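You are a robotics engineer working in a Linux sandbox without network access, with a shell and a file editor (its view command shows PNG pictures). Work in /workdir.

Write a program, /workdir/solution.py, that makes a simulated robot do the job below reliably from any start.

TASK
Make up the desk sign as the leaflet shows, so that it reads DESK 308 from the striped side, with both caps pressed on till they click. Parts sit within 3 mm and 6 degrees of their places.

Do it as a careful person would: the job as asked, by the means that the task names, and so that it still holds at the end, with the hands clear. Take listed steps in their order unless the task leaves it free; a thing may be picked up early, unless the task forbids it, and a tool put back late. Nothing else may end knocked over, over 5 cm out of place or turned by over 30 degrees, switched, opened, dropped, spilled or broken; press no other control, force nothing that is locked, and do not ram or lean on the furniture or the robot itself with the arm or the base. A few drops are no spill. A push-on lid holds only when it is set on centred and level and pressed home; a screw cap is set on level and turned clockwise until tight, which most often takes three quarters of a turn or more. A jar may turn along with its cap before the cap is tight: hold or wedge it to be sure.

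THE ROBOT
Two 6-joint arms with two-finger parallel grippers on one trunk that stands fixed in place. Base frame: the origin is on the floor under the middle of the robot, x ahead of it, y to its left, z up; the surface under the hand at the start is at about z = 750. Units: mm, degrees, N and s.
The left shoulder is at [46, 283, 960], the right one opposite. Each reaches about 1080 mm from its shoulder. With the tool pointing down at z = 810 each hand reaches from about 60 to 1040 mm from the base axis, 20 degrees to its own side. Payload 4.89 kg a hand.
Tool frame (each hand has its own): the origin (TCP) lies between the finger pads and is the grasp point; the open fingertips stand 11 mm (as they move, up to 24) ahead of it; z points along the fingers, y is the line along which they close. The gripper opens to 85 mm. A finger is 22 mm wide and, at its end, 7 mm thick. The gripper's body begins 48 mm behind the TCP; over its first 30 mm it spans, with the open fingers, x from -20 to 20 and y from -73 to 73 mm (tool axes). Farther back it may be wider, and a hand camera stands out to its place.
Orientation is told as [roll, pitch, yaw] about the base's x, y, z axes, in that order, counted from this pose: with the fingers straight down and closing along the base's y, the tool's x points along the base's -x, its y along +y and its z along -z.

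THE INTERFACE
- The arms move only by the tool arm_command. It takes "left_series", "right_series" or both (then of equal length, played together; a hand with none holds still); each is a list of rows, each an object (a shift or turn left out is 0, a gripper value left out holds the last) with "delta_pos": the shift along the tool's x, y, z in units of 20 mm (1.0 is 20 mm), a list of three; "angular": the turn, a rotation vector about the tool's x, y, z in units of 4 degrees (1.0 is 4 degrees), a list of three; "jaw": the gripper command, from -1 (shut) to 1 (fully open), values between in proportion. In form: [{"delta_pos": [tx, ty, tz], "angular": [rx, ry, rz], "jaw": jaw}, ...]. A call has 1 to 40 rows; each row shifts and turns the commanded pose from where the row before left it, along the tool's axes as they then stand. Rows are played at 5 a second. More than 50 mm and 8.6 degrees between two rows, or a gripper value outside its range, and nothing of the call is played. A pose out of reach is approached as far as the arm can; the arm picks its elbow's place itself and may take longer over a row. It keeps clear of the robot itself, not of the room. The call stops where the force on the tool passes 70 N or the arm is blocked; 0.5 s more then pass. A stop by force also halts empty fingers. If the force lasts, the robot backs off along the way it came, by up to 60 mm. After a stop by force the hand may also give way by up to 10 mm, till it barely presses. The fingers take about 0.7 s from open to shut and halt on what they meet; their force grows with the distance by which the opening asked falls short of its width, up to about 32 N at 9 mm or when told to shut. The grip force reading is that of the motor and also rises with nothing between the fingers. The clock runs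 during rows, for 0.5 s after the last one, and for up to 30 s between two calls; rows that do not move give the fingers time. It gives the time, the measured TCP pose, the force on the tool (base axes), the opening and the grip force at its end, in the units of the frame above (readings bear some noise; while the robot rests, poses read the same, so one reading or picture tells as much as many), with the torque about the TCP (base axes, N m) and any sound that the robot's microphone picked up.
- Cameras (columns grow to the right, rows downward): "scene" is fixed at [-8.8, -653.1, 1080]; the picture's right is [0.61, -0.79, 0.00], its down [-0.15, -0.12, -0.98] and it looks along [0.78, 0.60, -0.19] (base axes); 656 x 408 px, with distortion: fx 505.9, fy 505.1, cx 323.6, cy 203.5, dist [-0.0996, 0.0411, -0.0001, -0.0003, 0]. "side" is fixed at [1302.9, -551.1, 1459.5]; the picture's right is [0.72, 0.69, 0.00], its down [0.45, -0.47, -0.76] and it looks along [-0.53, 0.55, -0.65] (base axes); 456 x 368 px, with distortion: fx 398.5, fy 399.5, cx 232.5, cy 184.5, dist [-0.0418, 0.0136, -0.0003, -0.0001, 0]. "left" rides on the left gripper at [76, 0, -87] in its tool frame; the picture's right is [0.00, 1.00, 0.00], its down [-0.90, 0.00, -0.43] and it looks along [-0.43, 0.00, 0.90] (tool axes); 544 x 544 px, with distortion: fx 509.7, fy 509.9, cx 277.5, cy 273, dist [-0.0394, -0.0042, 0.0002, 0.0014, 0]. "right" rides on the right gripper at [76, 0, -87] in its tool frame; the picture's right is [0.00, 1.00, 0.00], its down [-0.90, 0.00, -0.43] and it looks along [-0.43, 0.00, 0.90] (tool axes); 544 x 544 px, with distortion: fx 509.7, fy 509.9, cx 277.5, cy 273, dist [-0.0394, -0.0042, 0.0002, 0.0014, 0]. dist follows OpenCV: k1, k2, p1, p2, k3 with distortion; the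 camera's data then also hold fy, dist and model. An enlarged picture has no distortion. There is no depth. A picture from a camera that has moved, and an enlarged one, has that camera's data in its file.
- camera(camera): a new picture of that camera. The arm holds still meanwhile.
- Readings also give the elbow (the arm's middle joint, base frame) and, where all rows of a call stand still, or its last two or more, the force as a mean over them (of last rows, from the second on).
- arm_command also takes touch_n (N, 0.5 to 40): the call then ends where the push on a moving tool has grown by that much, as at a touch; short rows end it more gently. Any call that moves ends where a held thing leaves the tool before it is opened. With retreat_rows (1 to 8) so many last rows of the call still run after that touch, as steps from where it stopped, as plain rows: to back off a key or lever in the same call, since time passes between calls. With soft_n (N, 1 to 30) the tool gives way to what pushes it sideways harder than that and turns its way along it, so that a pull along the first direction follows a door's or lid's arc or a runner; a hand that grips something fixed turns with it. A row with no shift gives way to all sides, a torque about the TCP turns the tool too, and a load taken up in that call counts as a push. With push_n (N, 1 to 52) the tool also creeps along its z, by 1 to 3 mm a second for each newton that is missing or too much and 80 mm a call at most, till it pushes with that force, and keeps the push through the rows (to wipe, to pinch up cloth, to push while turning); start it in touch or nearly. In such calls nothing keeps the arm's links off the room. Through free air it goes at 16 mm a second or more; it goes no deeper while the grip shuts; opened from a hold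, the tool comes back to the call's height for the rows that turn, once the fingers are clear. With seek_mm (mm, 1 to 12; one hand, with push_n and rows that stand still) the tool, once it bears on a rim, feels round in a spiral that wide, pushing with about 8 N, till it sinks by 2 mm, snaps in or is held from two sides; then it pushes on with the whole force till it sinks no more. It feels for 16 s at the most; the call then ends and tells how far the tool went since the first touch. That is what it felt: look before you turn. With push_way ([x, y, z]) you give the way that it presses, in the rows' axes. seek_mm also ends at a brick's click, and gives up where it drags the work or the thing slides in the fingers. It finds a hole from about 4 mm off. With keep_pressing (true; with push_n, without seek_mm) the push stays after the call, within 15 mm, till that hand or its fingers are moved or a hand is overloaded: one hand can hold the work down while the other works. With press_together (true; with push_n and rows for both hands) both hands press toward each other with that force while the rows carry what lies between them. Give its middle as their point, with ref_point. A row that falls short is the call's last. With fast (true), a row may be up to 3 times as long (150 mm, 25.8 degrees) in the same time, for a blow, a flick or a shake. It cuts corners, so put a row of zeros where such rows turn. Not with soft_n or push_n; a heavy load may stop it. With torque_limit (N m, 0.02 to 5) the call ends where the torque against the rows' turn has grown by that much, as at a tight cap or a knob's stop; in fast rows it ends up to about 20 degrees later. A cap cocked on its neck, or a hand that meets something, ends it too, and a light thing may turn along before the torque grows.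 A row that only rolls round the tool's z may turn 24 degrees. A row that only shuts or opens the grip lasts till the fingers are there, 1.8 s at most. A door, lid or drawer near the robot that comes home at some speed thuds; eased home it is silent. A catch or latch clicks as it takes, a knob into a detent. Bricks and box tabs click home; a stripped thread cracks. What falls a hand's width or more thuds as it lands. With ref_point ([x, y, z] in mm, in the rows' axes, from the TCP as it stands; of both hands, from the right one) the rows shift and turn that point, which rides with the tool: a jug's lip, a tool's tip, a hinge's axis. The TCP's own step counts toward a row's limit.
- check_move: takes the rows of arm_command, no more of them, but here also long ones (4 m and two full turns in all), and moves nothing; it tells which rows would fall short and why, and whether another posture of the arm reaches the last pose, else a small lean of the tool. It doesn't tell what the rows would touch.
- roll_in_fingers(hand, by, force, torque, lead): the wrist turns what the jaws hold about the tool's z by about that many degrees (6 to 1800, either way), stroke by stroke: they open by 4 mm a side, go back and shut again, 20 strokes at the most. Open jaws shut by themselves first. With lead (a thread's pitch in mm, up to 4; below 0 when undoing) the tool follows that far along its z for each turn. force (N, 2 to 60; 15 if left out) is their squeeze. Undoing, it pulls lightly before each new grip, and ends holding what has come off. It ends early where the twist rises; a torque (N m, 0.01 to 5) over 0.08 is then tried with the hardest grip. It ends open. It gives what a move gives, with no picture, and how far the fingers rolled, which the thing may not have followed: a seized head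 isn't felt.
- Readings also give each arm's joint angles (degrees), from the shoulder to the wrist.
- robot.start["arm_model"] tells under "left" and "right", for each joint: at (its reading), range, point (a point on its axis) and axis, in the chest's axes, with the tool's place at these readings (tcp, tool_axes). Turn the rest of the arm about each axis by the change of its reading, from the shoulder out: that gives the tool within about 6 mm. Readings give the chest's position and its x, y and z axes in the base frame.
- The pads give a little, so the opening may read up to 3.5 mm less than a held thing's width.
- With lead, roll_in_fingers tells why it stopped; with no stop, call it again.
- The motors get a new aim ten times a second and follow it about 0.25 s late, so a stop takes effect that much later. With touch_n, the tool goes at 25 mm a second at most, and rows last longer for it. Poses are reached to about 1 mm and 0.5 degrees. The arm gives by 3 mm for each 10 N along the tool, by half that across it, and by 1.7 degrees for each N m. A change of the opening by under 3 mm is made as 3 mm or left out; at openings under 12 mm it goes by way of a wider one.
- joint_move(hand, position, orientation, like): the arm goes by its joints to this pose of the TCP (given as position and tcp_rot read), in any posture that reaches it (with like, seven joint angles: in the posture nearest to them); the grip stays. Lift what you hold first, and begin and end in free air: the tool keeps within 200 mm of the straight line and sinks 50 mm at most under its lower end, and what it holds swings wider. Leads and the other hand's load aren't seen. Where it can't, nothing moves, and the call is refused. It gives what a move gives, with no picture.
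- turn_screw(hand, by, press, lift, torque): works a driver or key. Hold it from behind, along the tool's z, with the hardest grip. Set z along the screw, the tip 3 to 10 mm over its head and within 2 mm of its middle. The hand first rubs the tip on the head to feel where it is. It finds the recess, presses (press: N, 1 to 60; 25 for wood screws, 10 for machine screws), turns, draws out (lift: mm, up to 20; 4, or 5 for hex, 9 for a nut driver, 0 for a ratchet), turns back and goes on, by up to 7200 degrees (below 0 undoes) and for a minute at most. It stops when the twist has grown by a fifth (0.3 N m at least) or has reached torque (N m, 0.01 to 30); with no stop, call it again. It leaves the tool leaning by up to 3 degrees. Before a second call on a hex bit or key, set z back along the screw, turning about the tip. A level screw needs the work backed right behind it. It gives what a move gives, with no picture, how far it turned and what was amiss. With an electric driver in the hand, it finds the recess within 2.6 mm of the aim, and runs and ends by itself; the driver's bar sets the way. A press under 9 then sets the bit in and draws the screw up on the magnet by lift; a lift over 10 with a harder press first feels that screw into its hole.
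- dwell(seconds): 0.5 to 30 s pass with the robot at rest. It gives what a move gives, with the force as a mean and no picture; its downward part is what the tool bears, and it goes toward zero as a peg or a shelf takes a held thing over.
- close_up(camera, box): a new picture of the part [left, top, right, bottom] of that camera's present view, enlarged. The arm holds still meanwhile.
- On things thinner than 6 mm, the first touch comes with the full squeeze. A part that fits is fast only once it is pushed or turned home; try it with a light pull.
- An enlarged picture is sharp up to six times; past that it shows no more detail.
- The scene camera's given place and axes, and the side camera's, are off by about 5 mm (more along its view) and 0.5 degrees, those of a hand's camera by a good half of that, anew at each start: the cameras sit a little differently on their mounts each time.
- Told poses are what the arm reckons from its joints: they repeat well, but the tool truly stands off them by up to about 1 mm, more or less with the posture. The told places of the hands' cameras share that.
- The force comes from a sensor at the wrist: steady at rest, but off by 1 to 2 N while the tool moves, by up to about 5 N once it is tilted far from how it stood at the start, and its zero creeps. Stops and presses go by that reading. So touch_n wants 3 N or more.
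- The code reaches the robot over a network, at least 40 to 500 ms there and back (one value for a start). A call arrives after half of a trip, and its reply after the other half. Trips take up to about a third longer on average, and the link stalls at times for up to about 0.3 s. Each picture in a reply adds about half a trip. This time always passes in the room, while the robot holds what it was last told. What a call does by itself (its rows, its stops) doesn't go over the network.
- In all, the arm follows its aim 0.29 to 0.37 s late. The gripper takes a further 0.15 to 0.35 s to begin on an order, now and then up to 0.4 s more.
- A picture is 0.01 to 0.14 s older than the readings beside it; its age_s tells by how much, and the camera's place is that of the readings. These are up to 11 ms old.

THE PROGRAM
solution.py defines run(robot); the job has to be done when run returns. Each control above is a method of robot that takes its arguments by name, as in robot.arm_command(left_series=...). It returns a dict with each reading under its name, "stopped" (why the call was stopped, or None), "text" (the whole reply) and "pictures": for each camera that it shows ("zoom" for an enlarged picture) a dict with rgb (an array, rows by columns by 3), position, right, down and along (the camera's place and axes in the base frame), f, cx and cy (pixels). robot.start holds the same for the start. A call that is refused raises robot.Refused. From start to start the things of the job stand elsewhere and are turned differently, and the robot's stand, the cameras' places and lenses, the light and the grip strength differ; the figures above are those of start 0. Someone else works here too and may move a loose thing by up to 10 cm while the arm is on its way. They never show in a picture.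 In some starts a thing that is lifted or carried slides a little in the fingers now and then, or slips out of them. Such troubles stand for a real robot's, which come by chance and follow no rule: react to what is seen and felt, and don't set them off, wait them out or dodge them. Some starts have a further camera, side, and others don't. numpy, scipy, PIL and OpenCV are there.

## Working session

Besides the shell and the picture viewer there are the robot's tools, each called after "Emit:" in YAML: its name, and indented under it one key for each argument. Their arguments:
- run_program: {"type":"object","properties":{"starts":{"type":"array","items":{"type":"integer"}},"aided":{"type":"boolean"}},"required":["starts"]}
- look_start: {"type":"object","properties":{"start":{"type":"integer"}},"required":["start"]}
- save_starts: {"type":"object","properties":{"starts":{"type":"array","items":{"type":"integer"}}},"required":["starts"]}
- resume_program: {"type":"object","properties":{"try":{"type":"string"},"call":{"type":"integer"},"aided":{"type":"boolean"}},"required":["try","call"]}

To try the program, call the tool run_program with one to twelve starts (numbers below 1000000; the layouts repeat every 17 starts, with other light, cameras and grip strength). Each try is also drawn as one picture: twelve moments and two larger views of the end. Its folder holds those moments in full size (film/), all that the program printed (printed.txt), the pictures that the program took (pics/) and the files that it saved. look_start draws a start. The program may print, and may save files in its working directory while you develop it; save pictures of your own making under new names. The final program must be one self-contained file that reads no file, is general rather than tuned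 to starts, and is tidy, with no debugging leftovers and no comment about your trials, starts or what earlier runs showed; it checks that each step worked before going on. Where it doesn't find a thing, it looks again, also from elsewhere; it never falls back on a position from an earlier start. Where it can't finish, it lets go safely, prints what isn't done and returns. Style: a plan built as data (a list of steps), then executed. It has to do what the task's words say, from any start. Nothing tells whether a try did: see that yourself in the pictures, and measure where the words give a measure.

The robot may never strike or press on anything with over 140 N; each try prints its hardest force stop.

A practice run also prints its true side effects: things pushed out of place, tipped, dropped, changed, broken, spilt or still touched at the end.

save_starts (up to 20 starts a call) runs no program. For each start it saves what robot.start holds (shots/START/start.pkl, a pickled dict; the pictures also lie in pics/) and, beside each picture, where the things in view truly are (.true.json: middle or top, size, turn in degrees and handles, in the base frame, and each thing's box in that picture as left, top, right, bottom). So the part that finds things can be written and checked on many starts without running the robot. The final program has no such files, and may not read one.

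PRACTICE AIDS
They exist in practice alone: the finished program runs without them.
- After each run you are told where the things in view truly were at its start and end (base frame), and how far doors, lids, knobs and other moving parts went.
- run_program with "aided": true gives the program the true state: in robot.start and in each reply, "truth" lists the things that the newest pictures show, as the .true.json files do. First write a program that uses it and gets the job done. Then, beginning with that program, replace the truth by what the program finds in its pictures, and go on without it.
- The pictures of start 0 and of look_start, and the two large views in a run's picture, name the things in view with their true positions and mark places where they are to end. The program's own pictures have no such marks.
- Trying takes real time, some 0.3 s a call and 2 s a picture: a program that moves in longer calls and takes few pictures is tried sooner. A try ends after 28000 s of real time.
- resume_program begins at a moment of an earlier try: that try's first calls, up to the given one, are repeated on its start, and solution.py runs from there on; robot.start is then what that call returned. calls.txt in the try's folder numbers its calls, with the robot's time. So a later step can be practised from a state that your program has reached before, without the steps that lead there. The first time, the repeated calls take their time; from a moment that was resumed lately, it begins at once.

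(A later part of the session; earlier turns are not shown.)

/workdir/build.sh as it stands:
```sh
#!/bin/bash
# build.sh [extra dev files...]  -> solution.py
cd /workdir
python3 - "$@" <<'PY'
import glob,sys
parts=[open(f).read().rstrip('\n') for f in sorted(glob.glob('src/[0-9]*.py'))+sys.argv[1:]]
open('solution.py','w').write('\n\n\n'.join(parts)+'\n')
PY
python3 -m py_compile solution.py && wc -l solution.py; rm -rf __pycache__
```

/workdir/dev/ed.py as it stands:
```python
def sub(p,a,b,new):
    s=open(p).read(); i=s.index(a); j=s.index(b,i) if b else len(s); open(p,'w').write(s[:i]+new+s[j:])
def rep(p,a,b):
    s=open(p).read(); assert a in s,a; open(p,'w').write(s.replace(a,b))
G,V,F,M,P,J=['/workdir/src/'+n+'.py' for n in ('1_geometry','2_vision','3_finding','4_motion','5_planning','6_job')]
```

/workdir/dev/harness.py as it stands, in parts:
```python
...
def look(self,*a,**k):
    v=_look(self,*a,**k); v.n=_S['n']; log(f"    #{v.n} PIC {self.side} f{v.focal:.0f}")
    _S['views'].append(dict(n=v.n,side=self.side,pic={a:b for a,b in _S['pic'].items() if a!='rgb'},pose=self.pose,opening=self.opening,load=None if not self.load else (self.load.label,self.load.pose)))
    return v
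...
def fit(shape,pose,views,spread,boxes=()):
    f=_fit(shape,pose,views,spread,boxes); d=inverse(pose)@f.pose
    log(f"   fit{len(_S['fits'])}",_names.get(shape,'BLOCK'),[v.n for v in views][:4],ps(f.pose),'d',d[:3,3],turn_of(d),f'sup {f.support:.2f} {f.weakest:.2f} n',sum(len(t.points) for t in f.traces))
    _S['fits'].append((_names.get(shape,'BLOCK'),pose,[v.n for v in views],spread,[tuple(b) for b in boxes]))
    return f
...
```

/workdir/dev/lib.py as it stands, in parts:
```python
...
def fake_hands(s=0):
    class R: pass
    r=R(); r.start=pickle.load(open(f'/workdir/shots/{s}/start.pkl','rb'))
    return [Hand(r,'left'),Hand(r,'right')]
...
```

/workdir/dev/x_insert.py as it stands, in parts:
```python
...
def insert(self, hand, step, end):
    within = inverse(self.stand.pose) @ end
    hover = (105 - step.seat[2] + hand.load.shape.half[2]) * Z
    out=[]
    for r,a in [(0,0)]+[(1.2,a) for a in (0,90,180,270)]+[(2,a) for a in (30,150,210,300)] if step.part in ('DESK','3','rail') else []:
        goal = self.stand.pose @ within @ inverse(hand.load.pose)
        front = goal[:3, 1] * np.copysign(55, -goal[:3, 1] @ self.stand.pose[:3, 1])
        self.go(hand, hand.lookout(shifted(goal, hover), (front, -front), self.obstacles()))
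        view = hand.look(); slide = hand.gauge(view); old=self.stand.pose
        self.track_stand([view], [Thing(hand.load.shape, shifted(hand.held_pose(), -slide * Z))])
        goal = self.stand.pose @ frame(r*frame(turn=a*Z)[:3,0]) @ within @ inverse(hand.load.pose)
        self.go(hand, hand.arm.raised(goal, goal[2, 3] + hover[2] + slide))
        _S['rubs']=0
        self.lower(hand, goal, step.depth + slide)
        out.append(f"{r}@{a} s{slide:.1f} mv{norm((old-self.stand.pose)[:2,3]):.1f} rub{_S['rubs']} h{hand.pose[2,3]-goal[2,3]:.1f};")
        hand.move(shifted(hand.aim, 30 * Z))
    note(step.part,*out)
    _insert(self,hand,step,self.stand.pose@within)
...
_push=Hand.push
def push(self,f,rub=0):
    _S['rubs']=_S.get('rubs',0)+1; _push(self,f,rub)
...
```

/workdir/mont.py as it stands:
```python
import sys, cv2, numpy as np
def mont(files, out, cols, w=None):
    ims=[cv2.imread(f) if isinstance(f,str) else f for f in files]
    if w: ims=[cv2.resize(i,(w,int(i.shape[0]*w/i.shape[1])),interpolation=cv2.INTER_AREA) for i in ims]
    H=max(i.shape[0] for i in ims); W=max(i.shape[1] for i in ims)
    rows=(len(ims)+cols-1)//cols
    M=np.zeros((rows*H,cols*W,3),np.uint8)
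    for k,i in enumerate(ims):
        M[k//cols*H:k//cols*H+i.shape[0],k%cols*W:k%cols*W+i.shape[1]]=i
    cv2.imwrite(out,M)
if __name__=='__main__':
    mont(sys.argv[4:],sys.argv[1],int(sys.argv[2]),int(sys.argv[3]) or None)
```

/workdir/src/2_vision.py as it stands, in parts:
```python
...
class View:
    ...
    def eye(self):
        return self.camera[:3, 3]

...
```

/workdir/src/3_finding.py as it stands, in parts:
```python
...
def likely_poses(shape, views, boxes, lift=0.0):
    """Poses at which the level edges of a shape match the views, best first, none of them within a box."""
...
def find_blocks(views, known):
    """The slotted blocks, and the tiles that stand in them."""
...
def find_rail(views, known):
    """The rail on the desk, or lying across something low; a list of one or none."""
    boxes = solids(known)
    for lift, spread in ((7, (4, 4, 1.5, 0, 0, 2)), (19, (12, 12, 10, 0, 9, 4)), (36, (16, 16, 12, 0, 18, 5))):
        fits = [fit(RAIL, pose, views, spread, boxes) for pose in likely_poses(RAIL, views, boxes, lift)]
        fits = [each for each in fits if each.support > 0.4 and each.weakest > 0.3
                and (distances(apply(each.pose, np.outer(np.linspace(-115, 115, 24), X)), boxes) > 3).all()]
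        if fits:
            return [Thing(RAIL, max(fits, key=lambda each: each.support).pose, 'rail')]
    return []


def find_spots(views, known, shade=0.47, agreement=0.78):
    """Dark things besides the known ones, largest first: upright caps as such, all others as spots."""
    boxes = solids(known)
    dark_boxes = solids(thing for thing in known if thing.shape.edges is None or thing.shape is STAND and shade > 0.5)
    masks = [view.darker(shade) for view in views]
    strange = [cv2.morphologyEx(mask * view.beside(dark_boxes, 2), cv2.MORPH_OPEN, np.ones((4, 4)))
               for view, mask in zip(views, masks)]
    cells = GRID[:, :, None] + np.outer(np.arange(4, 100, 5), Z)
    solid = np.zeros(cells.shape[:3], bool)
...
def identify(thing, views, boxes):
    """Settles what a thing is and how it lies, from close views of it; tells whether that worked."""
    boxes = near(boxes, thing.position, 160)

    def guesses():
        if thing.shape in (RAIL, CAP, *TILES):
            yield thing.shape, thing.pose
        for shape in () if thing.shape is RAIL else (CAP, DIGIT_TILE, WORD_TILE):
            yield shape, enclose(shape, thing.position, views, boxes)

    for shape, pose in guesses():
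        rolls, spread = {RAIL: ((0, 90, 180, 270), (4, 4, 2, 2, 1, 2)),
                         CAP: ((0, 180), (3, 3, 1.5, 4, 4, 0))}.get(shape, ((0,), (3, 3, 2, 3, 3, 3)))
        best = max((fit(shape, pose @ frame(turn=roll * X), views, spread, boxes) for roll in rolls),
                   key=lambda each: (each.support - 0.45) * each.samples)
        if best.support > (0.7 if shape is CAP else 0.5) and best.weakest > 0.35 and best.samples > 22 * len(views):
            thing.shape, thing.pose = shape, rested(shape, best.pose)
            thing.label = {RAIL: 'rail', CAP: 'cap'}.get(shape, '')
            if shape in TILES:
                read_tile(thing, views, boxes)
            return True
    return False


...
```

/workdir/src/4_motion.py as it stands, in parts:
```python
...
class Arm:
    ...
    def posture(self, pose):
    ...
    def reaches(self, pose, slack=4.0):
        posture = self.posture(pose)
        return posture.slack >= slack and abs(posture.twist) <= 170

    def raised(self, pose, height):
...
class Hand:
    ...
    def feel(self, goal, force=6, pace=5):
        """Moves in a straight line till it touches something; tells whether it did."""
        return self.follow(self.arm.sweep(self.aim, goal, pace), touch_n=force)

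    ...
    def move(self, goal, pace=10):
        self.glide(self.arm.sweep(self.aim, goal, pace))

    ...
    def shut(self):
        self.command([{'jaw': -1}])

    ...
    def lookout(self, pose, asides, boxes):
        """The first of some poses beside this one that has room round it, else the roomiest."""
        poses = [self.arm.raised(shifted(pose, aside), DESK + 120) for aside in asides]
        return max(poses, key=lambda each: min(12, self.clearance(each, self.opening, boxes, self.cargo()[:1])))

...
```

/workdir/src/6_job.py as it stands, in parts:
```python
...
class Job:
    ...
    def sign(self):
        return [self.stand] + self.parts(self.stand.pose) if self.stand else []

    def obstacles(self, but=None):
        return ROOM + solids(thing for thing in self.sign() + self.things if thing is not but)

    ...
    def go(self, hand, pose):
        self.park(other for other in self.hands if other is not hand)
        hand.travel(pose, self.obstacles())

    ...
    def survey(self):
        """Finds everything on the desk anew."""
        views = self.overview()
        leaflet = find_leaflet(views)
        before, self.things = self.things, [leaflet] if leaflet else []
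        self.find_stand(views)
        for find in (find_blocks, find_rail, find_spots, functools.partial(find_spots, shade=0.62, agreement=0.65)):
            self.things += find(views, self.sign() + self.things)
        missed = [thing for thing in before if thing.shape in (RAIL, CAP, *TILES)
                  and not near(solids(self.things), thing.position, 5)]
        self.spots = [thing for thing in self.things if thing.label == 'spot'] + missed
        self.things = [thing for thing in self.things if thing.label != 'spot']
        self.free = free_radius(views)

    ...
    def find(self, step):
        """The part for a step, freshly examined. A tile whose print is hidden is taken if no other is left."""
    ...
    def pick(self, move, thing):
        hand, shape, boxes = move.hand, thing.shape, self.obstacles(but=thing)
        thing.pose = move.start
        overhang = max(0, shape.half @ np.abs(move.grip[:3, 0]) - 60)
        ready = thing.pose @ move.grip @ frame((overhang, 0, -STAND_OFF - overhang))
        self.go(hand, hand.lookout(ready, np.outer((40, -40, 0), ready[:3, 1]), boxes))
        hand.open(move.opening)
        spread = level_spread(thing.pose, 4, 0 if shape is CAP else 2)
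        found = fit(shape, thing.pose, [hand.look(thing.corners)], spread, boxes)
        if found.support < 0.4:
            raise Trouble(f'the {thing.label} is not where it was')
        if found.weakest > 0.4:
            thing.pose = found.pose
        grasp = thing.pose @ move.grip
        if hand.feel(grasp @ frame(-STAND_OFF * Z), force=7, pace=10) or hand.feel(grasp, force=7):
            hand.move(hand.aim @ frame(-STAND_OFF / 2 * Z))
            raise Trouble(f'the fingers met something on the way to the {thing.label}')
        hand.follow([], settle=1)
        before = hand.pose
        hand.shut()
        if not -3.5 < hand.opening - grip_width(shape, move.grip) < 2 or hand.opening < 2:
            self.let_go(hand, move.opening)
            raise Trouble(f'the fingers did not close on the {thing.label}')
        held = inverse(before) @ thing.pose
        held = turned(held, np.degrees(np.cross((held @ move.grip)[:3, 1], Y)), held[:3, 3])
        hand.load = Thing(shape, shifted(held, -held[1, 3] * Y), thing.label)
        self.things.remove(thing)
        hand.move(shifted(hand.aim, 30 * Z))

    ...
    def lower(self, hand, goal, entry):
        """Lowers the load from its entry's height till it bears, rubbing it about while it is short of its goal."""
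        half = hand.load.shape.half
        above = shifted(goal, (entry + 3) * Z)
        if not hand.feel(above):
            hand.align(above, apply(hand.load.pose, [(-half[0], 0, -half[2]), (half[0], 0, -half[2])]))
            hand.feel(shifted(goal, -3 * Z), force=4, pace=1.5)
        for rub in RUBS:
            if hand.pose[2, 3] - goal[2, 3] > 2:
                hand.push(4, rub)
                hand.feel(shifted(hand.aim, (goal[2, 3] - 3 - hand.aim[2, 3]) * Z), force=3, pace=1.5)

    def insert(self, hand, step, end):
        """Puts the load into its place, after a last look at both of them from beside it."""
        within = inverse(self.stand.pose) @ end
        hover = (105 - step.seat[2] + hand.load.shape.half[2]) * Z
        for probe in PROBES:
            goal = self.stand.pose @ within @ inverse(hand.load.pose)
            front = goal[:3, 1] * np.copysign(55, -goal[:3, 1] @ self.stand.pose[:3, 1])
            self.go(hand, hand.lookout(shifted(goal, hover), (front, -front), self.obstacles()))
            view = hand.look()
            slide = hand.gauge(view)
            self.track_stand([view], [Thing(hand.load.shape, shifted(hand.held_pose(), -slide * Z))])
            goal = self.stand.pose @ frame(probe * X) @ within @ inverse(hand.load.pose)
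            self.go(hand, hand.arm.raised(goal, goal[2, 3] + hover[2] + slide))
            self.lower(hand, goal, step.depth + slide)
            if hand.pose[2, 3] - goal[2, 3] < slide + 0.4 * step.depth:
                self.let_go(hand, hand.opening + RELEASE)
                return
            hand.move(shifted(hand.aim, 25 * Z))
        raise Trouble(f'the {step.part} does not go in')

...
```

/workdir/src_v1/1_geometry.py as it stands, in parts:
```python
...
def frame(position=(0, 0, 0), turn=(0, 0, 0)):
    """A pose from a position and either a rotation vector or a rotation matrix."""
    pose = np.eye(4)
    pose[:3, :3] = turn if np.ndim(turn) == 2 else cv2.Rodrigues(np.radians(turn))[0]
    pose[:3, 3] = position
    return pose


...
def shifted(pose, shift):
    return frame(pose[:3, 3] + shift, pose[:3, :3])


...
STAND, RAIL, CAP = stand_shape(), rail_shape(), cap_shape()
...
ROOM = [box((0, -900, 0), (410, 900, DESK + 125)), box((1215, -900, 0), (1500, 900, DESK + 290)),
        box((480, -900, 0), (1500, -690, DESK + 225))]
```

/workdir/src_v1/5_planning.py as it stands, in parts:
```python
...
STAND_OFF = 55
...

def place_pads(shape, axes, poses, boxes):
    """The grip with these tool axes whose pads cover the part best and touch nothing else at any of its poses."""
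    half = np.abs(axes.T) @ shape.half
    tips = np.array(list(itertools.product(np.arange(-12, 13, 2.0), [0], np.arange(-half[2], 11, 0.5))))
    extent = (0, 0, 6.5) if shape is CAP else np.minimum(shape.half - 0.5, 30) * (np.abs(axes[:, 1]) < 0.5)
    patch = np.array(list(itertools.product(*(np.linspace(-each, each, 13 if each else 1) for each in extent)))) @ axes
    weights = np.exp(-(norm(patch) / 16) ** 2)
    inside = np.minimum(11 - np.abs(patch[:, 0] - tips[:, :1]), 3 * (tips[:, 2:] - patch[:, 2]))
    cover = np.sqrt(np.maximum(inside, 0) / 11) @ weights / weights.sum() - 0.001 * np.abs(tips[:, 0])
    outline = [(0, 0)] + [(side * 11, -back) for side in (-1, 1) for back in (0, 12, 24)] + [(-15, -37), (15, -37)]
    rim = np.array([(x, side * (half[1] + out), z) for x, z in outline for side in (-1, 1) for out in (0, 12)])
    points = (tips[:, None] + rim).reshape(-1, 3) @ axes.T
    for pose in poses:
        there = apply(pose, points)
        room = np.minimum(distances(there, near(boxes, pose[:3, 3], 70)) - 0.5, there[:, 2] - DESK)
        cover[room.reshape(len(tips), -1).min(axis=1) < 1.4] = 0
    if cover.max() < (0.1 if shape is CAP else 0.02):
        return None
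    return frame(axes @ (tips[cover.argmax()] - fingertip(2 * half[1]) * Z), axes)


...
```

```bash
cd /workdir; awk '/>> advance the top rail/{c++} c==1' runs/019_start17/log.txt | head -48 | sed -e 's/stopped in row/STOP/' -e 's/(right hand).*//' | grep -v 'TRUE \(num\|word\|post\|slot\)' | cut -c1-160; grep -B6 -A2 'TROUBLE in \(exam\|surv\)' runs/019_start17/log.txt | grep -v TRUE | cut -c1-220 | head -20
```

```text
>> advance the top rail on the posts
>> examine <RAIL rail [ 704.7 -308.   757.2][66.4  0.   0. ]>
    #346 t758.9 l n18   [329.5, 482.2, 1129.8] [-0.2, 0.0, 0.1] F [-0.3, -0.4, 0.1] w 85.3 0.1  
    #347 t763.1 r n16   [667.0, -177.5, 953.7] [-0.1, -16.6, -73.5] F [0.2, -0.6, -0.1] w 85.3 0.0  
    #348 PIC right f882
    #349 t766.0 r n8   [580.7, -254.3, 953.8] [0.0, -16.5, -23.5] F [0.2, -0.2, 0.2] w 85.3 0.0  
    #350 PIC right f655
    #351 t769.0 r n8   [583.2, -368.6, 954.0] [0.0, -16.5, 26.4] F [-0.1, 0.1, 0.7] w 85.3 0.2  
    #352 PIC right f886
   fit376 RAIL [348, 350, 352] [ 705.1 -308.2  757. ][66.3 -0.1  0.9] d [-0.  -0.4 -0.2] [ 0.9 -0.1 -0.1] sup 0.73 0.68 n 683
   fit377 RAIL [348, 350, 352] [ 703.8 -307.6  756. ][66.4 -0.  92.2] d [ 0.1 -1.2 -1. ] [ 2.2 -0.   0. ] sup 0.39 0.38 n 923
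   fit378 RAIL [348, 350, 352] [ 705.1 -308.2  757. ][  66.3   -0.1 -179.2] d [-0.   0.4  0.3] [0.8 0.1 0.1] sup 0.54 0.48 n 923
   fit379 RAIL [348, 350, 352] [ 703.8 -307.7  756. ][ 66.4  -0.1 -87.7] d [-0.1  1.3  1. ] [ 2.3 -0.  -0.1] sup 0.49 0.44 n 683
<< examine True <RAIL rail [ 705.1 -308.2  757. ][66.3 -0.   0. ]> cpu 0.8
>> pick move(right grip [-0.   0.  18.5][180.   0. 180.] to [660.3   9.8 824.8][49.9  0.   0. ]) <RAIL rail [ 705.1 -308.2  757. ][66.3 -0.   0. ]>
    #353 t772.5 r n7   [644.8, -344.9, 887.8] [0.3, -0.1, 66.3] F [-0.3, -0.5, 0.5] w 85.3 0.1  
    #354 t774.2 r n1  -0.05882352941176472 [644.8, -345.0, 887.9] [0.2, -0.1, 66.2] F [-0.6, -0.4, 0.0] w 39.6 0.1  
    #355 PIC right f546
   fit380 RAIL [355] [ 705.3 -308.   757. ][66.3 -0.   0. ] d [ 0.3 -0.2 -0. ] [ 0. -0.  0.] sup 0.79 0.65 n 156
    #356 t779.3 r n10 {'touch_n': 7}  [705.1, -307.2, 830.4] [0.2, -0.1, 66.2] F [0.1, -0.3, 0.6] w 39.6 0.0  
      TRUE top rail (665.0, -379.0, 757.0) 66.0 0
    #357 t782.4 r n11 {'touch_n': 7}  [705.3, -308.3, 776.0] [0.2, -0.1, 66.2] F [-0.2, -0.5, 0.6] w 39.6 0.1  
    #358 t783.6 r n1   [705.3, -308.3, 776.0] [0.2, -0.1, 66.2] F [-0.2, -0.4, 0.8] w 39.6 0.1  
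    #359 t785.3 r n1  -1 [705.3, -308.2, 776.1] [0.2, -0.2, 66.2] F [-0.4, 0.0, 0.9] w 15.8 26.1  
      TRUE top rail (672.0, -383.0, 757.0) 66.0 0
    #360 t787.0 r n4   [705.5, -308.3, 805.6] [0.2, -0.3, 66.2] F [-0.4, -0.1, -1.5] w 15.8 26.3  
      TRUE top rail (672.0, -383.0, 787.0) 66.0 0
<< pick  cpu 0.1
>> insert right the top rail on the posts [660.3   9.8 824.8][49.9  0.   0. ]
    #361 t792.6 r n23   [617.8, 45.3, 879.6] [-0.3, -0.3, 50.0] F [0.0, -0.4, -0.9] w 15.8 26.2  
      TRUE top rail (565.0, -17.0, 861.0) 50.0 0
    #362 PIC right f496
   fit381 RAIL [362] [618.5  45.1 862.3][50.  -0.2 -0.4] d [-0.  -0.4  1.8] [-0.  0.  0.] sup 0.78 0.20 n 27
   fit382 RAIL [362] [618.5  45.1 862.4][50.  -0.2 -0.4] d [-0.  -0.4  4.8] [-0.  0.  0.] sup 0.78 0.20 n 27
   fit383 RAIL [362] [618.   45.5 853.8][50.  -0.2 -0.4] d [-0.   0.3 -0.8] [-0.  0.  0.] sup 0.61 0.17 n 33
   fit384 RAIL [362] [618.   45.5 853.4][50.  -0.2 -0.4] d [-0.   0.3  1.8] [-0.  0.  0.] sup 0.61 0.16 n 33
   fit385 RAIL [362] [618.   45.5 852.6][50.  -0.2 -0.4] d [-0.   0.3  4.1] [-0.  0.  0.] sup 0.62 0.17 n 34
   fit386 STAND [362] [661.9  11.6 749.8][-130.4    0.     0. ] d [-2.4  0.   0. ] [ 0.   0.  -0.2] sup 0.88 0.62 n 127
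    #363 t794.9 r n4   [661.2, 11.8, 880.5] [-0.1, -0.1, 49.5] F [-0.2, -0.6, -0.5] w 15.8 26.0  
      TRUE top rail (608.0, -51.0, 862.0) 49.0 0
>> lower right [661.7  11.4 843.8][-130.4    0.1  180. ] 22
    #364 t796.4 r n3 {'touch_n': 6}  [662.2, 11.5, 868.9] [-0.1, -0.1, 49.5] F [0.5, -0.3, -0.7] w 15.8 26.2  
      TRUE top rail (609.0, -51.0, 850.0) 49.0 0
    #365 t797.9 r n3   [661.9, 11.8, 868.1] [-0.1, -0.1, 49.5] F [0.1, -0.3, -0.7] w 15.8 25.5  
      TRUE top rail (609.0, -50.0, 850.0) 49.0 0
    #366 t800.5 r n19 {'touch_n': 4}  [661.6, 11.7, 859.1] [-0.1, 0.4, 49.5] F [0.1, -0.4, -0.8] w 15.8 26.4 STOP 9 
      TRUE top rail (608.0, -50.0, 843.0) 49.0 2
    #367 t803.7 r n11 {'push_n': 4}  [661.9, 11.1, 855.3] [0.2, 0.5, 49.4] F [-1.6, -0.6, 2.0] w 15.8 25.9  
    #516 t1130.3 r n16   [349.9, -51.7, 972.1] [0.0, -16.5, -75.8] F [0.7, -0.8, -0.2] w 85.3 0.0  
    #517 PIC right f750
    #518 t1133.2 r n8   [261.8, -124.4, 973.5] [-0.2, -16.4, -25.4] F [0.5, 0.3, 0.0] w 85.3 0.1  
    #519 PIC right f707
    #520 t1136.4 r n10   [259.4, -233.5, 972.1] [0.0, -16.4, 23.2] F [-0.3, -0.2, 0.7] w 85.3 0.1 stopped in row 10 (right hand): the arm was blocked; the commanded pos 
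    #521 t1138.2 r n4   [259.4, -233.6, 972.1] [0.1, -16.4, 23.2] F [0.0, 0.0, 0.6] w 85.3 0.1  
NOTE TROUBLE in examine the right arm was stopped on its way
>> unload
<< unload  cpu 0.0
>> survey
    #522 t1140.1 r n10   [272.1, -234.8, 973.2] [0.1, -16.2, 22.9] F [-0.3, 0.2, 0.7] w 85.3 0.1 stopped in row 2 (right hand): the arm was blocked; the commanded pose 
    #523 t1141.8 r n4   [272.1, -234.7, 973.4] [0.1, -16.3, 23.0] F [-0.7, 0.0, 0.6] w 85.3 0.1  
NOTE TROUBLE in survey the right arm was stopped on its way
>> unload
<< unload  cpu 0.0
--
    #560 t1242.8 r n16   [348.7, -51.7, 972.6] [0.1, -16.7, -75.5] F [0.2, -0.8, 0.1] w 85.3 0.1  
    #561 PIC right f752
    #562 t1245.7 r n8   [261.6, -124.8, 973.2] [-0.2, -16.5, -25.4] F [0.1, 0.0, 0.1] w 85.3 0.1  
    #563 PIC right f708
```

```bash
cd /workdir; awk '/>> insert/{p=1} p; /<< inspect/{p=0}' runs/019_start17/log.txt | grep 'fit.* STAND\|fit.*\[[0-9]*, [0-9]*\]\|>> insert' | sed -e 's/\]\[[^d]*d / d /' | cut -c1-110 | sed -n '12,16p;24,42p'; cd dev; python3 - <<'E'
from lib import *
for s in (0,3,7):
    h=fake_hands(s); print([x.arm.base for x in h],h[1].arm.offset,h[1].arm.tool,h[1].arm.knuckle)
from ed import *
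rep(M,"""        return posture.slack >= slack and abs(posture.twist) <= 170
""","""        return posture.slack >= slack and abs(posture.twist) <= 170 and posture.links[0, 0] > 270
""")
rep(F,"""    for lift, spread in ((7, (4, 4, 1.5, 0, 0, 2)), (19, (12, 12, 10, 0, 9, 4)), (36, (16, 16, 12, 0, 18, 5))):
        fits = [fit(RAIL, pose, views, spread, boxes) for pose in likely_poses(RAIL, views, boxes, lift)]""",
"""    for lift, spread in ((7, (4, 4, 1.5, 0, 0, 2)), (19, (12, 12, 10, 0, 9, 4)),
                         (36, (16, 16, 12, 0, 18, 5)), (86, (14, 14, 14, 0, 9, 4))):
        fits = [fit(RAIL, pose, views, spread, boxes) for pose in likely_poses(RAIL, views, ROOM + boxes, lift)]""")
rep(J,"""        for find in (find_blocks, find_rail, find_spots, functools.partial(find_spots, shade=0.62, agreement=0.65)):
            self.things += find(views, self.sign() + self.things)
""","""        self.things += find_blocks(views, self.sign() + self.things)
        if not any(step.part == 'rail' for step in self.seated):
            self.things += find_rail(views, self.sign() + self.things)
        for shade, agreement in ((0.47, 0.78), (0.62, 0.65)):
            self.things += find_spots(views, self.sign() + self.things, shade, agreement)
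""")
rep(F,"shade=0.47, agreement=0.78","shade, agreement")
rep(J,"""                hand.feel(shifted(hand.aim, (goal[2, 3] - 3 - hand.aim[2, 3]) * Z), force=3, pace=1.5)
""","""                hand.sink(goal[2, 3] - 3, force=3)
        if hand.pose[2, 3] - goal[2, 3] < entry - 3.5:
            hand.sink(goal[2, 3] - 5, force=8)
""")
rep(J,"""            hand.feel(shifted(goal, -3 * Z), force=4, pace=1.5)
        for rub""","""            hand.sink(goal[2, 3] - 3, force=4)
        for rub""")
rep(M,"    def push(",'''    def sink(self, height, force):
        """Goes slowly straight down to a height or till it touches something; tells whether it did."""
        return self.feel(shifted(self.aim, (height - self.aim[2, 3]) * Z), force, pace=1.5)

    def push(''')
rep(J,"< slide + 0.4 * step.depth","< slide + 3.3")
rep(J,"""            self.go(hand, hand.lookout(shifted(goal, hover), (front, -front), self.obstacles()))""",
"""            ready = drawn_back(shifted(goal, hover), hand.load.shape.half @ np.abs(hand.load.pose[0, :3]))
            self.go(hand, hand.lookout(ready, (front, -front), self.obstacles()))""")
rep(J,"""        overhang = max(0, shape.half @ np.abs(move.grip[:3, 0]) - 60)
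        ready = thing.pose @ move.grip @ frame((overhang, 0, -STAND_OFF - overhang))
""","""        ready = drawn_back(thing.pose @ move.grip @ frame(-STAND_OFF * Z), shape.half @ np.abs(move.grip[:3, 0]))
""")
rep(P,"def place_pads(",'''def drawn_back(tool, extent):
    """The tool's pose, moved so that its camera sees as far as that along the tool's x."""
    return tool @ frame(max(0, extent - 50) * (X - Z))


def place_pads(''')
rep(J,"""        before = hand.pose
        hand.shut()
""","""        fit(shape, thing.pose, [hand.look(thing.corners)], 3 * np.abs(move.grip[:3, 1]).round() @ np.eye(3, 6), boxes)
        before = hand.pose
        hand.shut()
""")
rep(F,"""        rolls, spread = {RAIL: ((0, 90, 180, 270), (4, 4, 2, 2, 1, 2)),
                         CAP: ((0, 180), (3, 3, 1.5, 4, 4, 0))}""","""        rolls, spread = {RAIL: ((0, 90, 180, 270), (4, 4, 2, 2, 1, 2)),
                         CAP: ((0,), (3, 3, 1.5, 4, 4, 0))}""")
E
cd ..; ./build.sh dev/harness.py
```

```text
   fit182 STAND [168, 170] [661.1  10.3 749.8 d [0.  0.4 0. ] [ 0.   0.  -0.1] sup 0.83 0.83 n 947
   fit183 WORD [168, 170] [698.9  55.  794.3 d [-0.4 -0.2  0.5] [-0.2 -0.2 -0.2] sup 0.84 0.73 n 90
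>> insert right the 3 tile in its slot [658.1   6.8 793.8][-130.4    0.     0. ]
   fit200 STAND [186] [661.   10.9 749.8 d [-0.4 -0.4  0. ] [0.  0.  0.1] sup 1.00 0.99 n 210
   fit215 STAND [194] [660.8  10.6 749.8 d [0.4 0.  0. ] [ 0.  0. -0.] sup 0.99 0.99 n 211
   fit335 STAND [273] [660.6   9.8 749.8 d [ 0.3 -0.   0. ] [ 0.  0. -0.] sup 0.99 0.99 n 211
   fit336 STAND [284, 286] [660.5   9.5 749.8 d [0.3 0.2 0. ] [ 0.  0. -0.] sup 0.81 0.78 n 899
   fit337 DIGIT [284, 286] [656.3   7.3 794.5 d [-0.2 -1.7  0.7] [ 3.5 -0.   0.5] sup 0.84 0.76 n 89
>> insert left the 0 tile in its slot [632.4 -23.5 793.8][-130.4    0.     0. ]
   fit354 STAND [304] [660.8  10.1 749.8 d [-0.7 -0.1  0. ] [0.  0.  0.3] sup 0.81 0.68 n 303
   fit355 STAND [314, 316] [660.3   9.9 749.8 d [ 0.6 -0.3  0. ] [ 0.  0. -0.] sup 0.85 0.75 n 839
   fit356 DIGIT [314, 316] [632.5 -23.3 793.8 d [-0.2  0.2 -0. ] [0.1 0.2 0.1] sup 0.96 0.93 n 76
>> insert left the 8 tile in its slot [607.3 -53.  793.8][-130.1    0.     0. ]
   fit373 STAND [332] [660.6  10.3 749.8 d [-0.6 -0.   0. ] [0.  0.  0.1] sup 0.84 0.84 n 231
   fit374 STAND [343, 345] [660.3   9.8 749.8 d [0.6 0.1 0. ] [ 0.   0.  -0.1] sup 0.82 0.76 n 781
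   fit375 DIGIT [343, 345] [607.5 -52.9 793.8 d [-0.2  0.1  0. ] [-0.3 -0.1  0.1] sup 0.95 0.92 n 79
>> insert right the top rail on the posts [660.3   9.8 824.8][49.9  0.   0. ]
   fit386 STAND [362] [661.9  11.6 749.8 d [-2.4  0.   0. ] [ 0.   0.  -0.2] sup 0.88 0.62 n 127
   fit392 STAND [373] [660.9  10.2 749.8 d [1.7 0.2 0. ] [ 0.  0. -0.] sup 0.90 0.62 n 122
   fit398 STAND [383] [661.2  10.  749.8 d [-0.1  0.3  0. ] [0. 0. 0.] sup 0.92 0.70 n 128
   fit404 STAND [395] [662.   11.6 749.8 d [-1.8 -0.4  0. ] [ 0.  0. -0.] sup 0.90 0.73 n 126
   fit410 STAND [408] [660.7  10.1 749.8 d [ 2. -0.  0.] [ 0.  0. -0.] sup 0.91 0.59 n 119
   fit416 STAND [420] [660.6   9.9 749.8 d [0.2 0.1 0. ] [0. 0. 0.] sup 0.95 0.75 n 127
   fit422 STAND [431] [662.2  11.8 749.8 d [-2.5 -0.   0. ] [ 0.  0. -0.] sup 0.88 0.50 n 125
[array([ 59.9, 419.9, 960.2]), array([  59.9, -420.1,  960.2])] 134.01691 242.02077 99.97076000000004
[array([ 60., 420., 960.]), array([  60., -420.,  960.])] 133.99393 241.97930999999997 100.04829000000004
[array([ 60. , 420.1, 960. ]), array([  60. , -419.9,  960. ])] 134.10736 241.99674 100.02230999999995
1564 solution.py
```

Emit:
run_program:
  starts: [0,19,20,22,23,25,26,27]
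  aided: true

```text
start 0: the program ran to its end; ended at 434 s after 186 calls; force stops 0; side effects: none; picture: runs/020_start0/film.png
truly, at the start (base frame, mm): sign stand middle [661.0, 10.0, 795.0], turned -131.0 degrees; word tile middle [944.0, -288.0, 784.0], turned -101.0 degrees; number three tile middle [929.0, -361.0, 784.0], turned -101.0 degrees; number zero tile middle [834.0, 150.0, 784.0], turned -106.0 degrees; number eight tile middle [865.0, 256.0, 784.0], turned -106.0 degrees; top rail middle [705.0, -308.0, 757.0], turned 66.0 degrees; post cap middle [847.0, 0.0, 758.0], turned -76.0 degrees; post cap middle [820.0, -116.0, 758.0], turned -11.0 degrees; number five tile middle [850.0, 203.0, 784.0], turned -106.0 degrees; slotted block middle [850.0, 203.0, 759.0], turned -106.0 degrees
truly, at the end (base frame, mm): sign stand middle [661.0, 10.0, 795.0], turned -131.0 degrees; word tile middle [699.0, 55.0, 794.0], turned -130.0 degrees; number three tile middle [595.0, -254.0, 752.0], turned -30.0 degrees; number zero tile middle [834.0, 150.0, 784.0], turned -106.0 degrees; number eight tile middle [865.0, 256.0, 784.0], turned -106.0 degrees; top rail middle [705.0, -308.0, 757.0], turned 66.0 degrees; post cap middle [847.0, 0.0, 758.0], turned -76.0 degrees; post cap middle [820.0, -116.0, 758.0], turned -11.0 degrees
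the 3 tile in its slot: the 3 slipped out of the fingers
the 3 tile in its slot: the  is not where it was
Not done: the 3 tile in its slot, the 0 tile in its slot, the 8 tile in its slot, the top rail on the posts, the left cap pressed on, the right cap pressed on

start 19: the program ran to its end; ended at 845 s after 398 calls; force stops 0; side effects: none; picture: runs/020_start19/film.png
truly, at the start (base frame, mm): sign stand middle [780.0, -69.0, 795.0], turned 46.0 degrees; word tile middle [910.0, -317.0, 784.0], turned -75.0 degrees; number three tile middle [929.0, -390.0, 784.0], turned -75.0 degrees; number zero tile middle [820.0, 181.0, 784.0], turned -105.0 degrees; number eight tile middle [849.0, 287.0, 784.0], turned -105.0 degrees; top rail middle [944.0, -42.0, 757.0], turned -92.0 degrees; post cap middle [783.0, -315.0, 758.0], turned 81.0 degrees; post cap middle [1097.0, -206.0, 758.0], turned -174.0 degrees; number five tile middle [835.0, 234.0, 784.0], turned -105.0 degrees; slotted block middle [835.0, 234.0, 759.0], turned -105.0 degrees
truly, at the end (base frame, mm): sign stand middle [780.0, -69.0, 795.0], turned 46.0 degrees; word tile middle [740.0, -111.0, 794.0], turned 46.0 degrees; number three tile middle [783.0, -65.0, 794.0], turned 46.0 degrees; number zero tile middle [810.0, -37.0, 794.0], turned 46.0 degrees; number eight tile middle [837.0, -10.0, 794.0], turned 46.0 degrees; top rail middle [780.0, -68.0, 825.0], turned -134.0 degrees; post cap middle [704.0, -148.0, 840.0], turned 97.0 degrees; post cap middle [857.0, 10.0, 840.0], turned -161.0 degrees
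the left cap pressed on: the fingers did not close on the cap
the right cap pressed on: the stand is not where it was
the right cap pressed on: the right arm was stopped on its way
The sign is made up.

start 20: the program ran to its end; ended at 703 s after 308 calls; force stops 0; side effects: none; picture: runs/020_start20/film.png
truly, at the start (base frame, mm): sign stand middle [844.0, -119.0, 795.0], turned -71.0 degrees; word tile middle [709.0, -394.0, 784.0], turned -92.0 degrees; number three tile middle [706.0, -468.0, 784.0], turned -92.0 degrees; number zero tile middle [830.0, 152.0, 784.0], turned -58.0 degrees; number eight tile middle [771.0, 245.0, 784.0], turned -58.0 degrees; top rail middle [646.0, -25.0, 757.0], turned -122.0 degrees; post cap middle [887.0, -282.0, 758.0], turned -146.0 degrees; post cap middle [547.0, -195.0, 758.0], turned -132.0 degrees; slotted block middle [709.0, -394.0, 759.0], turned -92.0 degrees; number six tile middle [712.0, -319.0, 784.0], turned -92.0 degrees; number five tile middle [800.0, 199.0, 784.0], turned -58.0 degrees; slotted block middle [800.0, 199.0, 759.0], turned -58.0 degrees
truly, at the end (base frame, mm): sign stand middle [844.0, -119.0, 795.0], turned -71.0 degrees; word tile middle [826.0, -64.0, 794.0], turned -72.0 degrees; number three tile middle [846.0, -123.0, 794.0], turned -71.0 degrees; number zero tile middle [858.0, -160.0, 794.0], turned -71.0 degrees; number eight tile middle [870.0, -197.0, 794.0], turned -71.0 degrees; top rail middle [844.0, -119.0, 825.0], turned 109.0 degrees; post cap middle [809.0, -14.0, 840.0], turned -157.0 degrees; post cap middle [879.0, -223.0, 840.0], turned -113.0 degrees
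The sign is made up.

start 22: the program ran to its end; ended at 719 s after 304 calls; force stops 0; side effects: none; picture: runs/020_start22/film.png
truly, at the start (base frame, mm): sign stand middle [846.0, 34.0, 795.0], turned -1.0 degrees; word tile middle [854.0, -263.0, 784.0], turned -74.0 degrees; number three tile middle [875.0, -335.0, 784.0], turned -74.0 degrees; number zero tile middle [708.0, 206.0, 784.0], turned -122.0 degrees; number eight tile middle [766.0, 300.0, 784.0], turned -122.0 degrees; top rail middle [769.0, -57.0, 757.0], turned 2.0 degrees; post cap middle [942.0, -179.0, 758.0], turned 71.0 degrees; post cap middle [776.0, -294.0, 758.0], turned 74.0 degrees; number six tile middle [833.0, -191.0, 784.0], turned -74.0 degrees; slotted block middle [854.0, -263.0, 759.0], turned -74.0 degrees; number five tile middle [737.0, 253.0, 784.0], turned -122.0 degrees; slotted block middle [737.0, 253.0, 759.0], turned -122.0 degrees
truly, at the end (base frame, mm): sign stand middle [846.0, 34.0, 795.0], turned -1.0 degrees; word tile middle [788.0, 36.0, 794.0], turned -1.0 degrees; number three tile middle [850.0, 34.0, 794.0], turned -1.0 degrees; number zero tile middle [889.0, 33.0, 794.0], turned -1.0 degrees; number eight tile middle [929.0, 32.0, 794.0], turned -1.0 degrees; top rail middle [846.0, 34.0, 825.0], turned -1.0 degrees; post cap middle [736.0, 36.0, 840.0], turned 100.0 degrees; post cap middle [956.0, 32.0, 840.0], turned 103.0 degrees
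The sign is made up.

start 23: the program ran to its end; ended at 539 s after 278 calls; force stops 0; side effects: none; picture: runs/020_start23/film.png
truly, at the start (base frame, mm): sign stand middle [651.0, 33.0, 795.0], turned 120.0 degrees; word tile middle [806.0, -273.0, 784.0], turned -75.0 degrees; number three tile middle [825.0, -345.0, 784.0], turned -75.0 degrees; number zero tile middle [880.0, 147.0, 784.0], turned -103.0 degrees; number eight tile middle [904.0, 254.0, 784.0], turned -103.0 degrees; top rail middle [810.0, 302.0, 757.0], turned -96.0 degrees; post cap middle [687.0, -337.0, 758.0], turned 82.0 degrees; post cap middle [662.0, -170.0, 758.0], turned -131.0 degrees; number six tile middle [787.0, -200.0, 784.0], turned -75.0 degrees; slotted block middle [806.0, -273.0, 759.0], turned -75.0 degrees; number five tile middle [892.0, 201.0, 784.0], turned -103.0 degrees; slotted block middle [892.0, 201.0, 759.0], turned -103.0 degrees
truly, at the end (base frame, mm): sign stand middle [651.0, 33.0, 795.0], turned 120.0 degrees; word tile middle [680.0, -18.0, 794.0], turned 120.0 degrees; number three tile middle [648.0, 36.0, 794.0], turned 120.0 degrees; number zero tile middle [629.0, 70.0, 794.0], turned 120.0 degrees; number eight tile middle [610.0, 104.0, 794.0], turned 120.0 degrees; top rail middle [650.0, 33.0, 825.0], turned 120.0 degrees; post cap middle [596.0, 128.0, 840.0], turned 111.0 degrees; post cap middle [705.0, -63.0, 840.0], turned -131.0 degrees
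The sign is made up.

start 25: the program ran to its end; ended at 612 s after 321 calls; force stops 0; side effects: none; picture: runs/020_start25/film.png
truly, at the start (base frame, mm): sign stand middle [816.0, -11.0, 795.0], turned -140.0 degrees; word tile middle [902.0, -271.0, 784.0], turned -93.0 degrees; number three tile middle [898.0, -345.0, 784.0], turned -93.0 degrees; number zero tile middle [894.0, 227.0, 784.0], turned -73.0 degrees; number eight tile middle [863.0, 333.0, 784.0], turned -73.0 degrees; top rail middle [768.0, 332.0, 757.0], turned 76.0 degrees; post cap middle [789.0, -410.0, 758.0], turned -170.0 degrees; post cap middle [839.0, -350.0, 758.0], turned 0.0 degrees; slotted block middle [902.0, -271.0, 759.0], turned -93.0 degrees; number six tile middle [906.0, -196.0, 784.0], turned -93.0 degrees; number five tile middle [878.0, 280.0, 784.0], turned -73.0 degrees; slotted block middle [878.0, 280.0, 759.0], turned -73.0 degrees
truly, at the end (base frame, mm): sign stand middle [816.0, -11.0, 795.0], turned -140.0 degrees; word tile middle [861.0, 26.0, 794.0], turned -140.0 degrees; number three tile middle [812.0, -14.0, 794.0], turned -140.0 degrees; number zero tile middle [783.0, -39.0, 794.0], turned -140.0 degrees; number eight tile middle [753.0, -64.0, 794.0], turned -140.0 degrees; top rail middle [816.0, -11.0, 825.0], turned 40.0 degrees; post cap middle [731.0, -82.0, 840.0], turned -161.0 degrees; post cap middle [900.0, 59.0, 840.0], turned 40.0 degrees
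The sign is made up.

start 26: the program ran to its end; ended at 645 s after 297 calls; force stops 0; side effects: none; picture: runs/020_start26/film.png
truly, at the start (base frame, mm): sign stand middle [850.0, -60.0, 795.0], turned -171.0 degrees; word tile middle [851.0, -251.0, 784.0], turned -99.0 degrees; number three tile middle [839.0, -325.0, 784.0], turned -99.0 degrees; number zero tile middle [804.0, 253.0, 784.0], turned -103.0 degrees; number eight tile middle [828.0, 360.0, 784.0], turned -103.0 degrees; top rail middle [646.0, 69.0, 757.0], turned 7.0 degrees; post cap middle [960.0, -221.0, 758.0], turned -144.0 degrees; post cap middle [678.0, -267.0, 758.0], turned 7.0 degrees; slotted block middle [851.0, -251.0, 759.0], turned -99.0 degrees; number six tile middle [862.0, -177.0, 784.0], turned -99.0 degrees; number five tile middle [816.0, 307.0, 784.0], turned -103.0 degrees
truly, at the end (base frame, mm): sign stand middle [796.0, -89.0, 795.0], turned -172.0 degrees; word tile middle [708.0, -26.0, 752.0], turned -157.0 degrees; number three tile middle [839.0, -325.0, 784.0], turned -99.0 degrees; number zero tile middle [804.0, 253.0, 784.0], turned -103.0 degrees; number eight tile middle [828.0, 360.0, 784.0], turned -103.0 degrees; top rail middle [646.0, 69.0, 757.0], turned 7.0 degrees; post cap middle [960.0, -221.0, 758.0], turned -144.0 degrees; post cap middle [678.0, -267.0, 758.0], turned 7.0 degrees
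the DESK tile in its slot: the stand was not seen clearly
the DESK tile in its slot: the DESK does not go in
the DESK tile in its slot: the DESK was not found
the DESK tile in its slot: the DESK was not found
Not done: the DESK tile in its slot, the 3 tile in its slot, the 0 tile in its slot, the 8 tile in its slot, the top rail on the posts, the left cap pressed on, the right cap pressed on

start 27: the program ran to its end; ended at 994 s after 471 calls; force stops 0; side effects: none; picture: runs/020_start27/film.png
truly, at the start (base frame, mm): sign stand middle [709.0, 86.0, 795.0], turned 95.0 degrees; word tile middle [939.0, -255.0, 784.0], turned -51.0 degrees; number three tile middle [986.0, -314.0, 784.0], turned -51.0 degrees; number zero tile middle [915.0, 277.0, 784.0], turned -113.0 degrees; number eight tile middle [958.0, 379.0, 784.0], turned -113.0 degrees; top rail middle [795.0, 277.0, 757.0], turned -86.0 degrees; post cap middle [827.0, -106.0, 758.0], turned 162.0 degrees; post cap middle [726.0, -145.0, 758.0], turned -53.0 degrees
truly, at the end (base frame, mm): sign stand middle [709.0, 86.0, 795.0], turned 95.0 degrees; word tile middle [715.0, 28.0, 794.0], turned 95.0 degrees; number three tile middle [709.0, 91.0, 794.0], turned 95.0 degrees; number zero tile middle [705.0, 129.0, 794.0], turned 95.0 degrees; number eight tile middle [702.0, 168.0, 794.0], turned 95.0 degrees; top rail middle [709.0, 86.0, 825.0], turned -85.0 degrees; post cap middle [827.0, -106.0, 758.0], turned 162.0 degrees; post cap middle [699.0, 196.0, 840.0], turned -53.0 degrees
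the left cap pressed on: the fingers did not close on the cap
the left cap pressed on: the stand is not where it was
the left cap pressed on: the stand is not where it was
the left cap pressed on: the stand is not where it was
Not done: the left cap pressed on
```

```bash
cd /workdir; for d in runs/020_*; do echo $d; cut -c1-200 $d/notes.txt; done
```

```text
runs/020_start0
222s heard thud
222s TROUBLE in insert the 3 slipped out of the fingers
363s set_down
409s set_down
424s TROUBLE in advance the  is not where it was
END 433.6s undone 6
runs/020_start19
470s TROUBLE in pick the fingers did not close on the cap
674s TROUBLE in insert the stand is not where it was
685s TROUBLE in set_down the right arm was stopped on its way
END 844.8s undone 0
runs/020_start20
321s set_down
END 702.6s undone 0
runs/020_start22
END 719.3s undone 0
runs/020_start23
END 539.3s undone 0
runs/020_start25
END 612.0s undone 0
runs/020_start26
63s TROUBLE in survey the stand was not seen clearly
284s TROUBLE in insert the DESK does not go in
292s set_down
451s TROUBLE in advance the DESK was not found
637s TROUBLE in advance the DESK was not found
END 644.5s undone 7
runs/020_start27
450s TROUBLE in pick the fingers did not close on the cap
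568s TROUBLE in insert the stand is not where it was
580s set_down
695s TROUBLE in insert the stand is not where it was
707s set_down
823s TROUBLE in insert the stand is not where it was
835s set_down
END 993.8s undone 1
```

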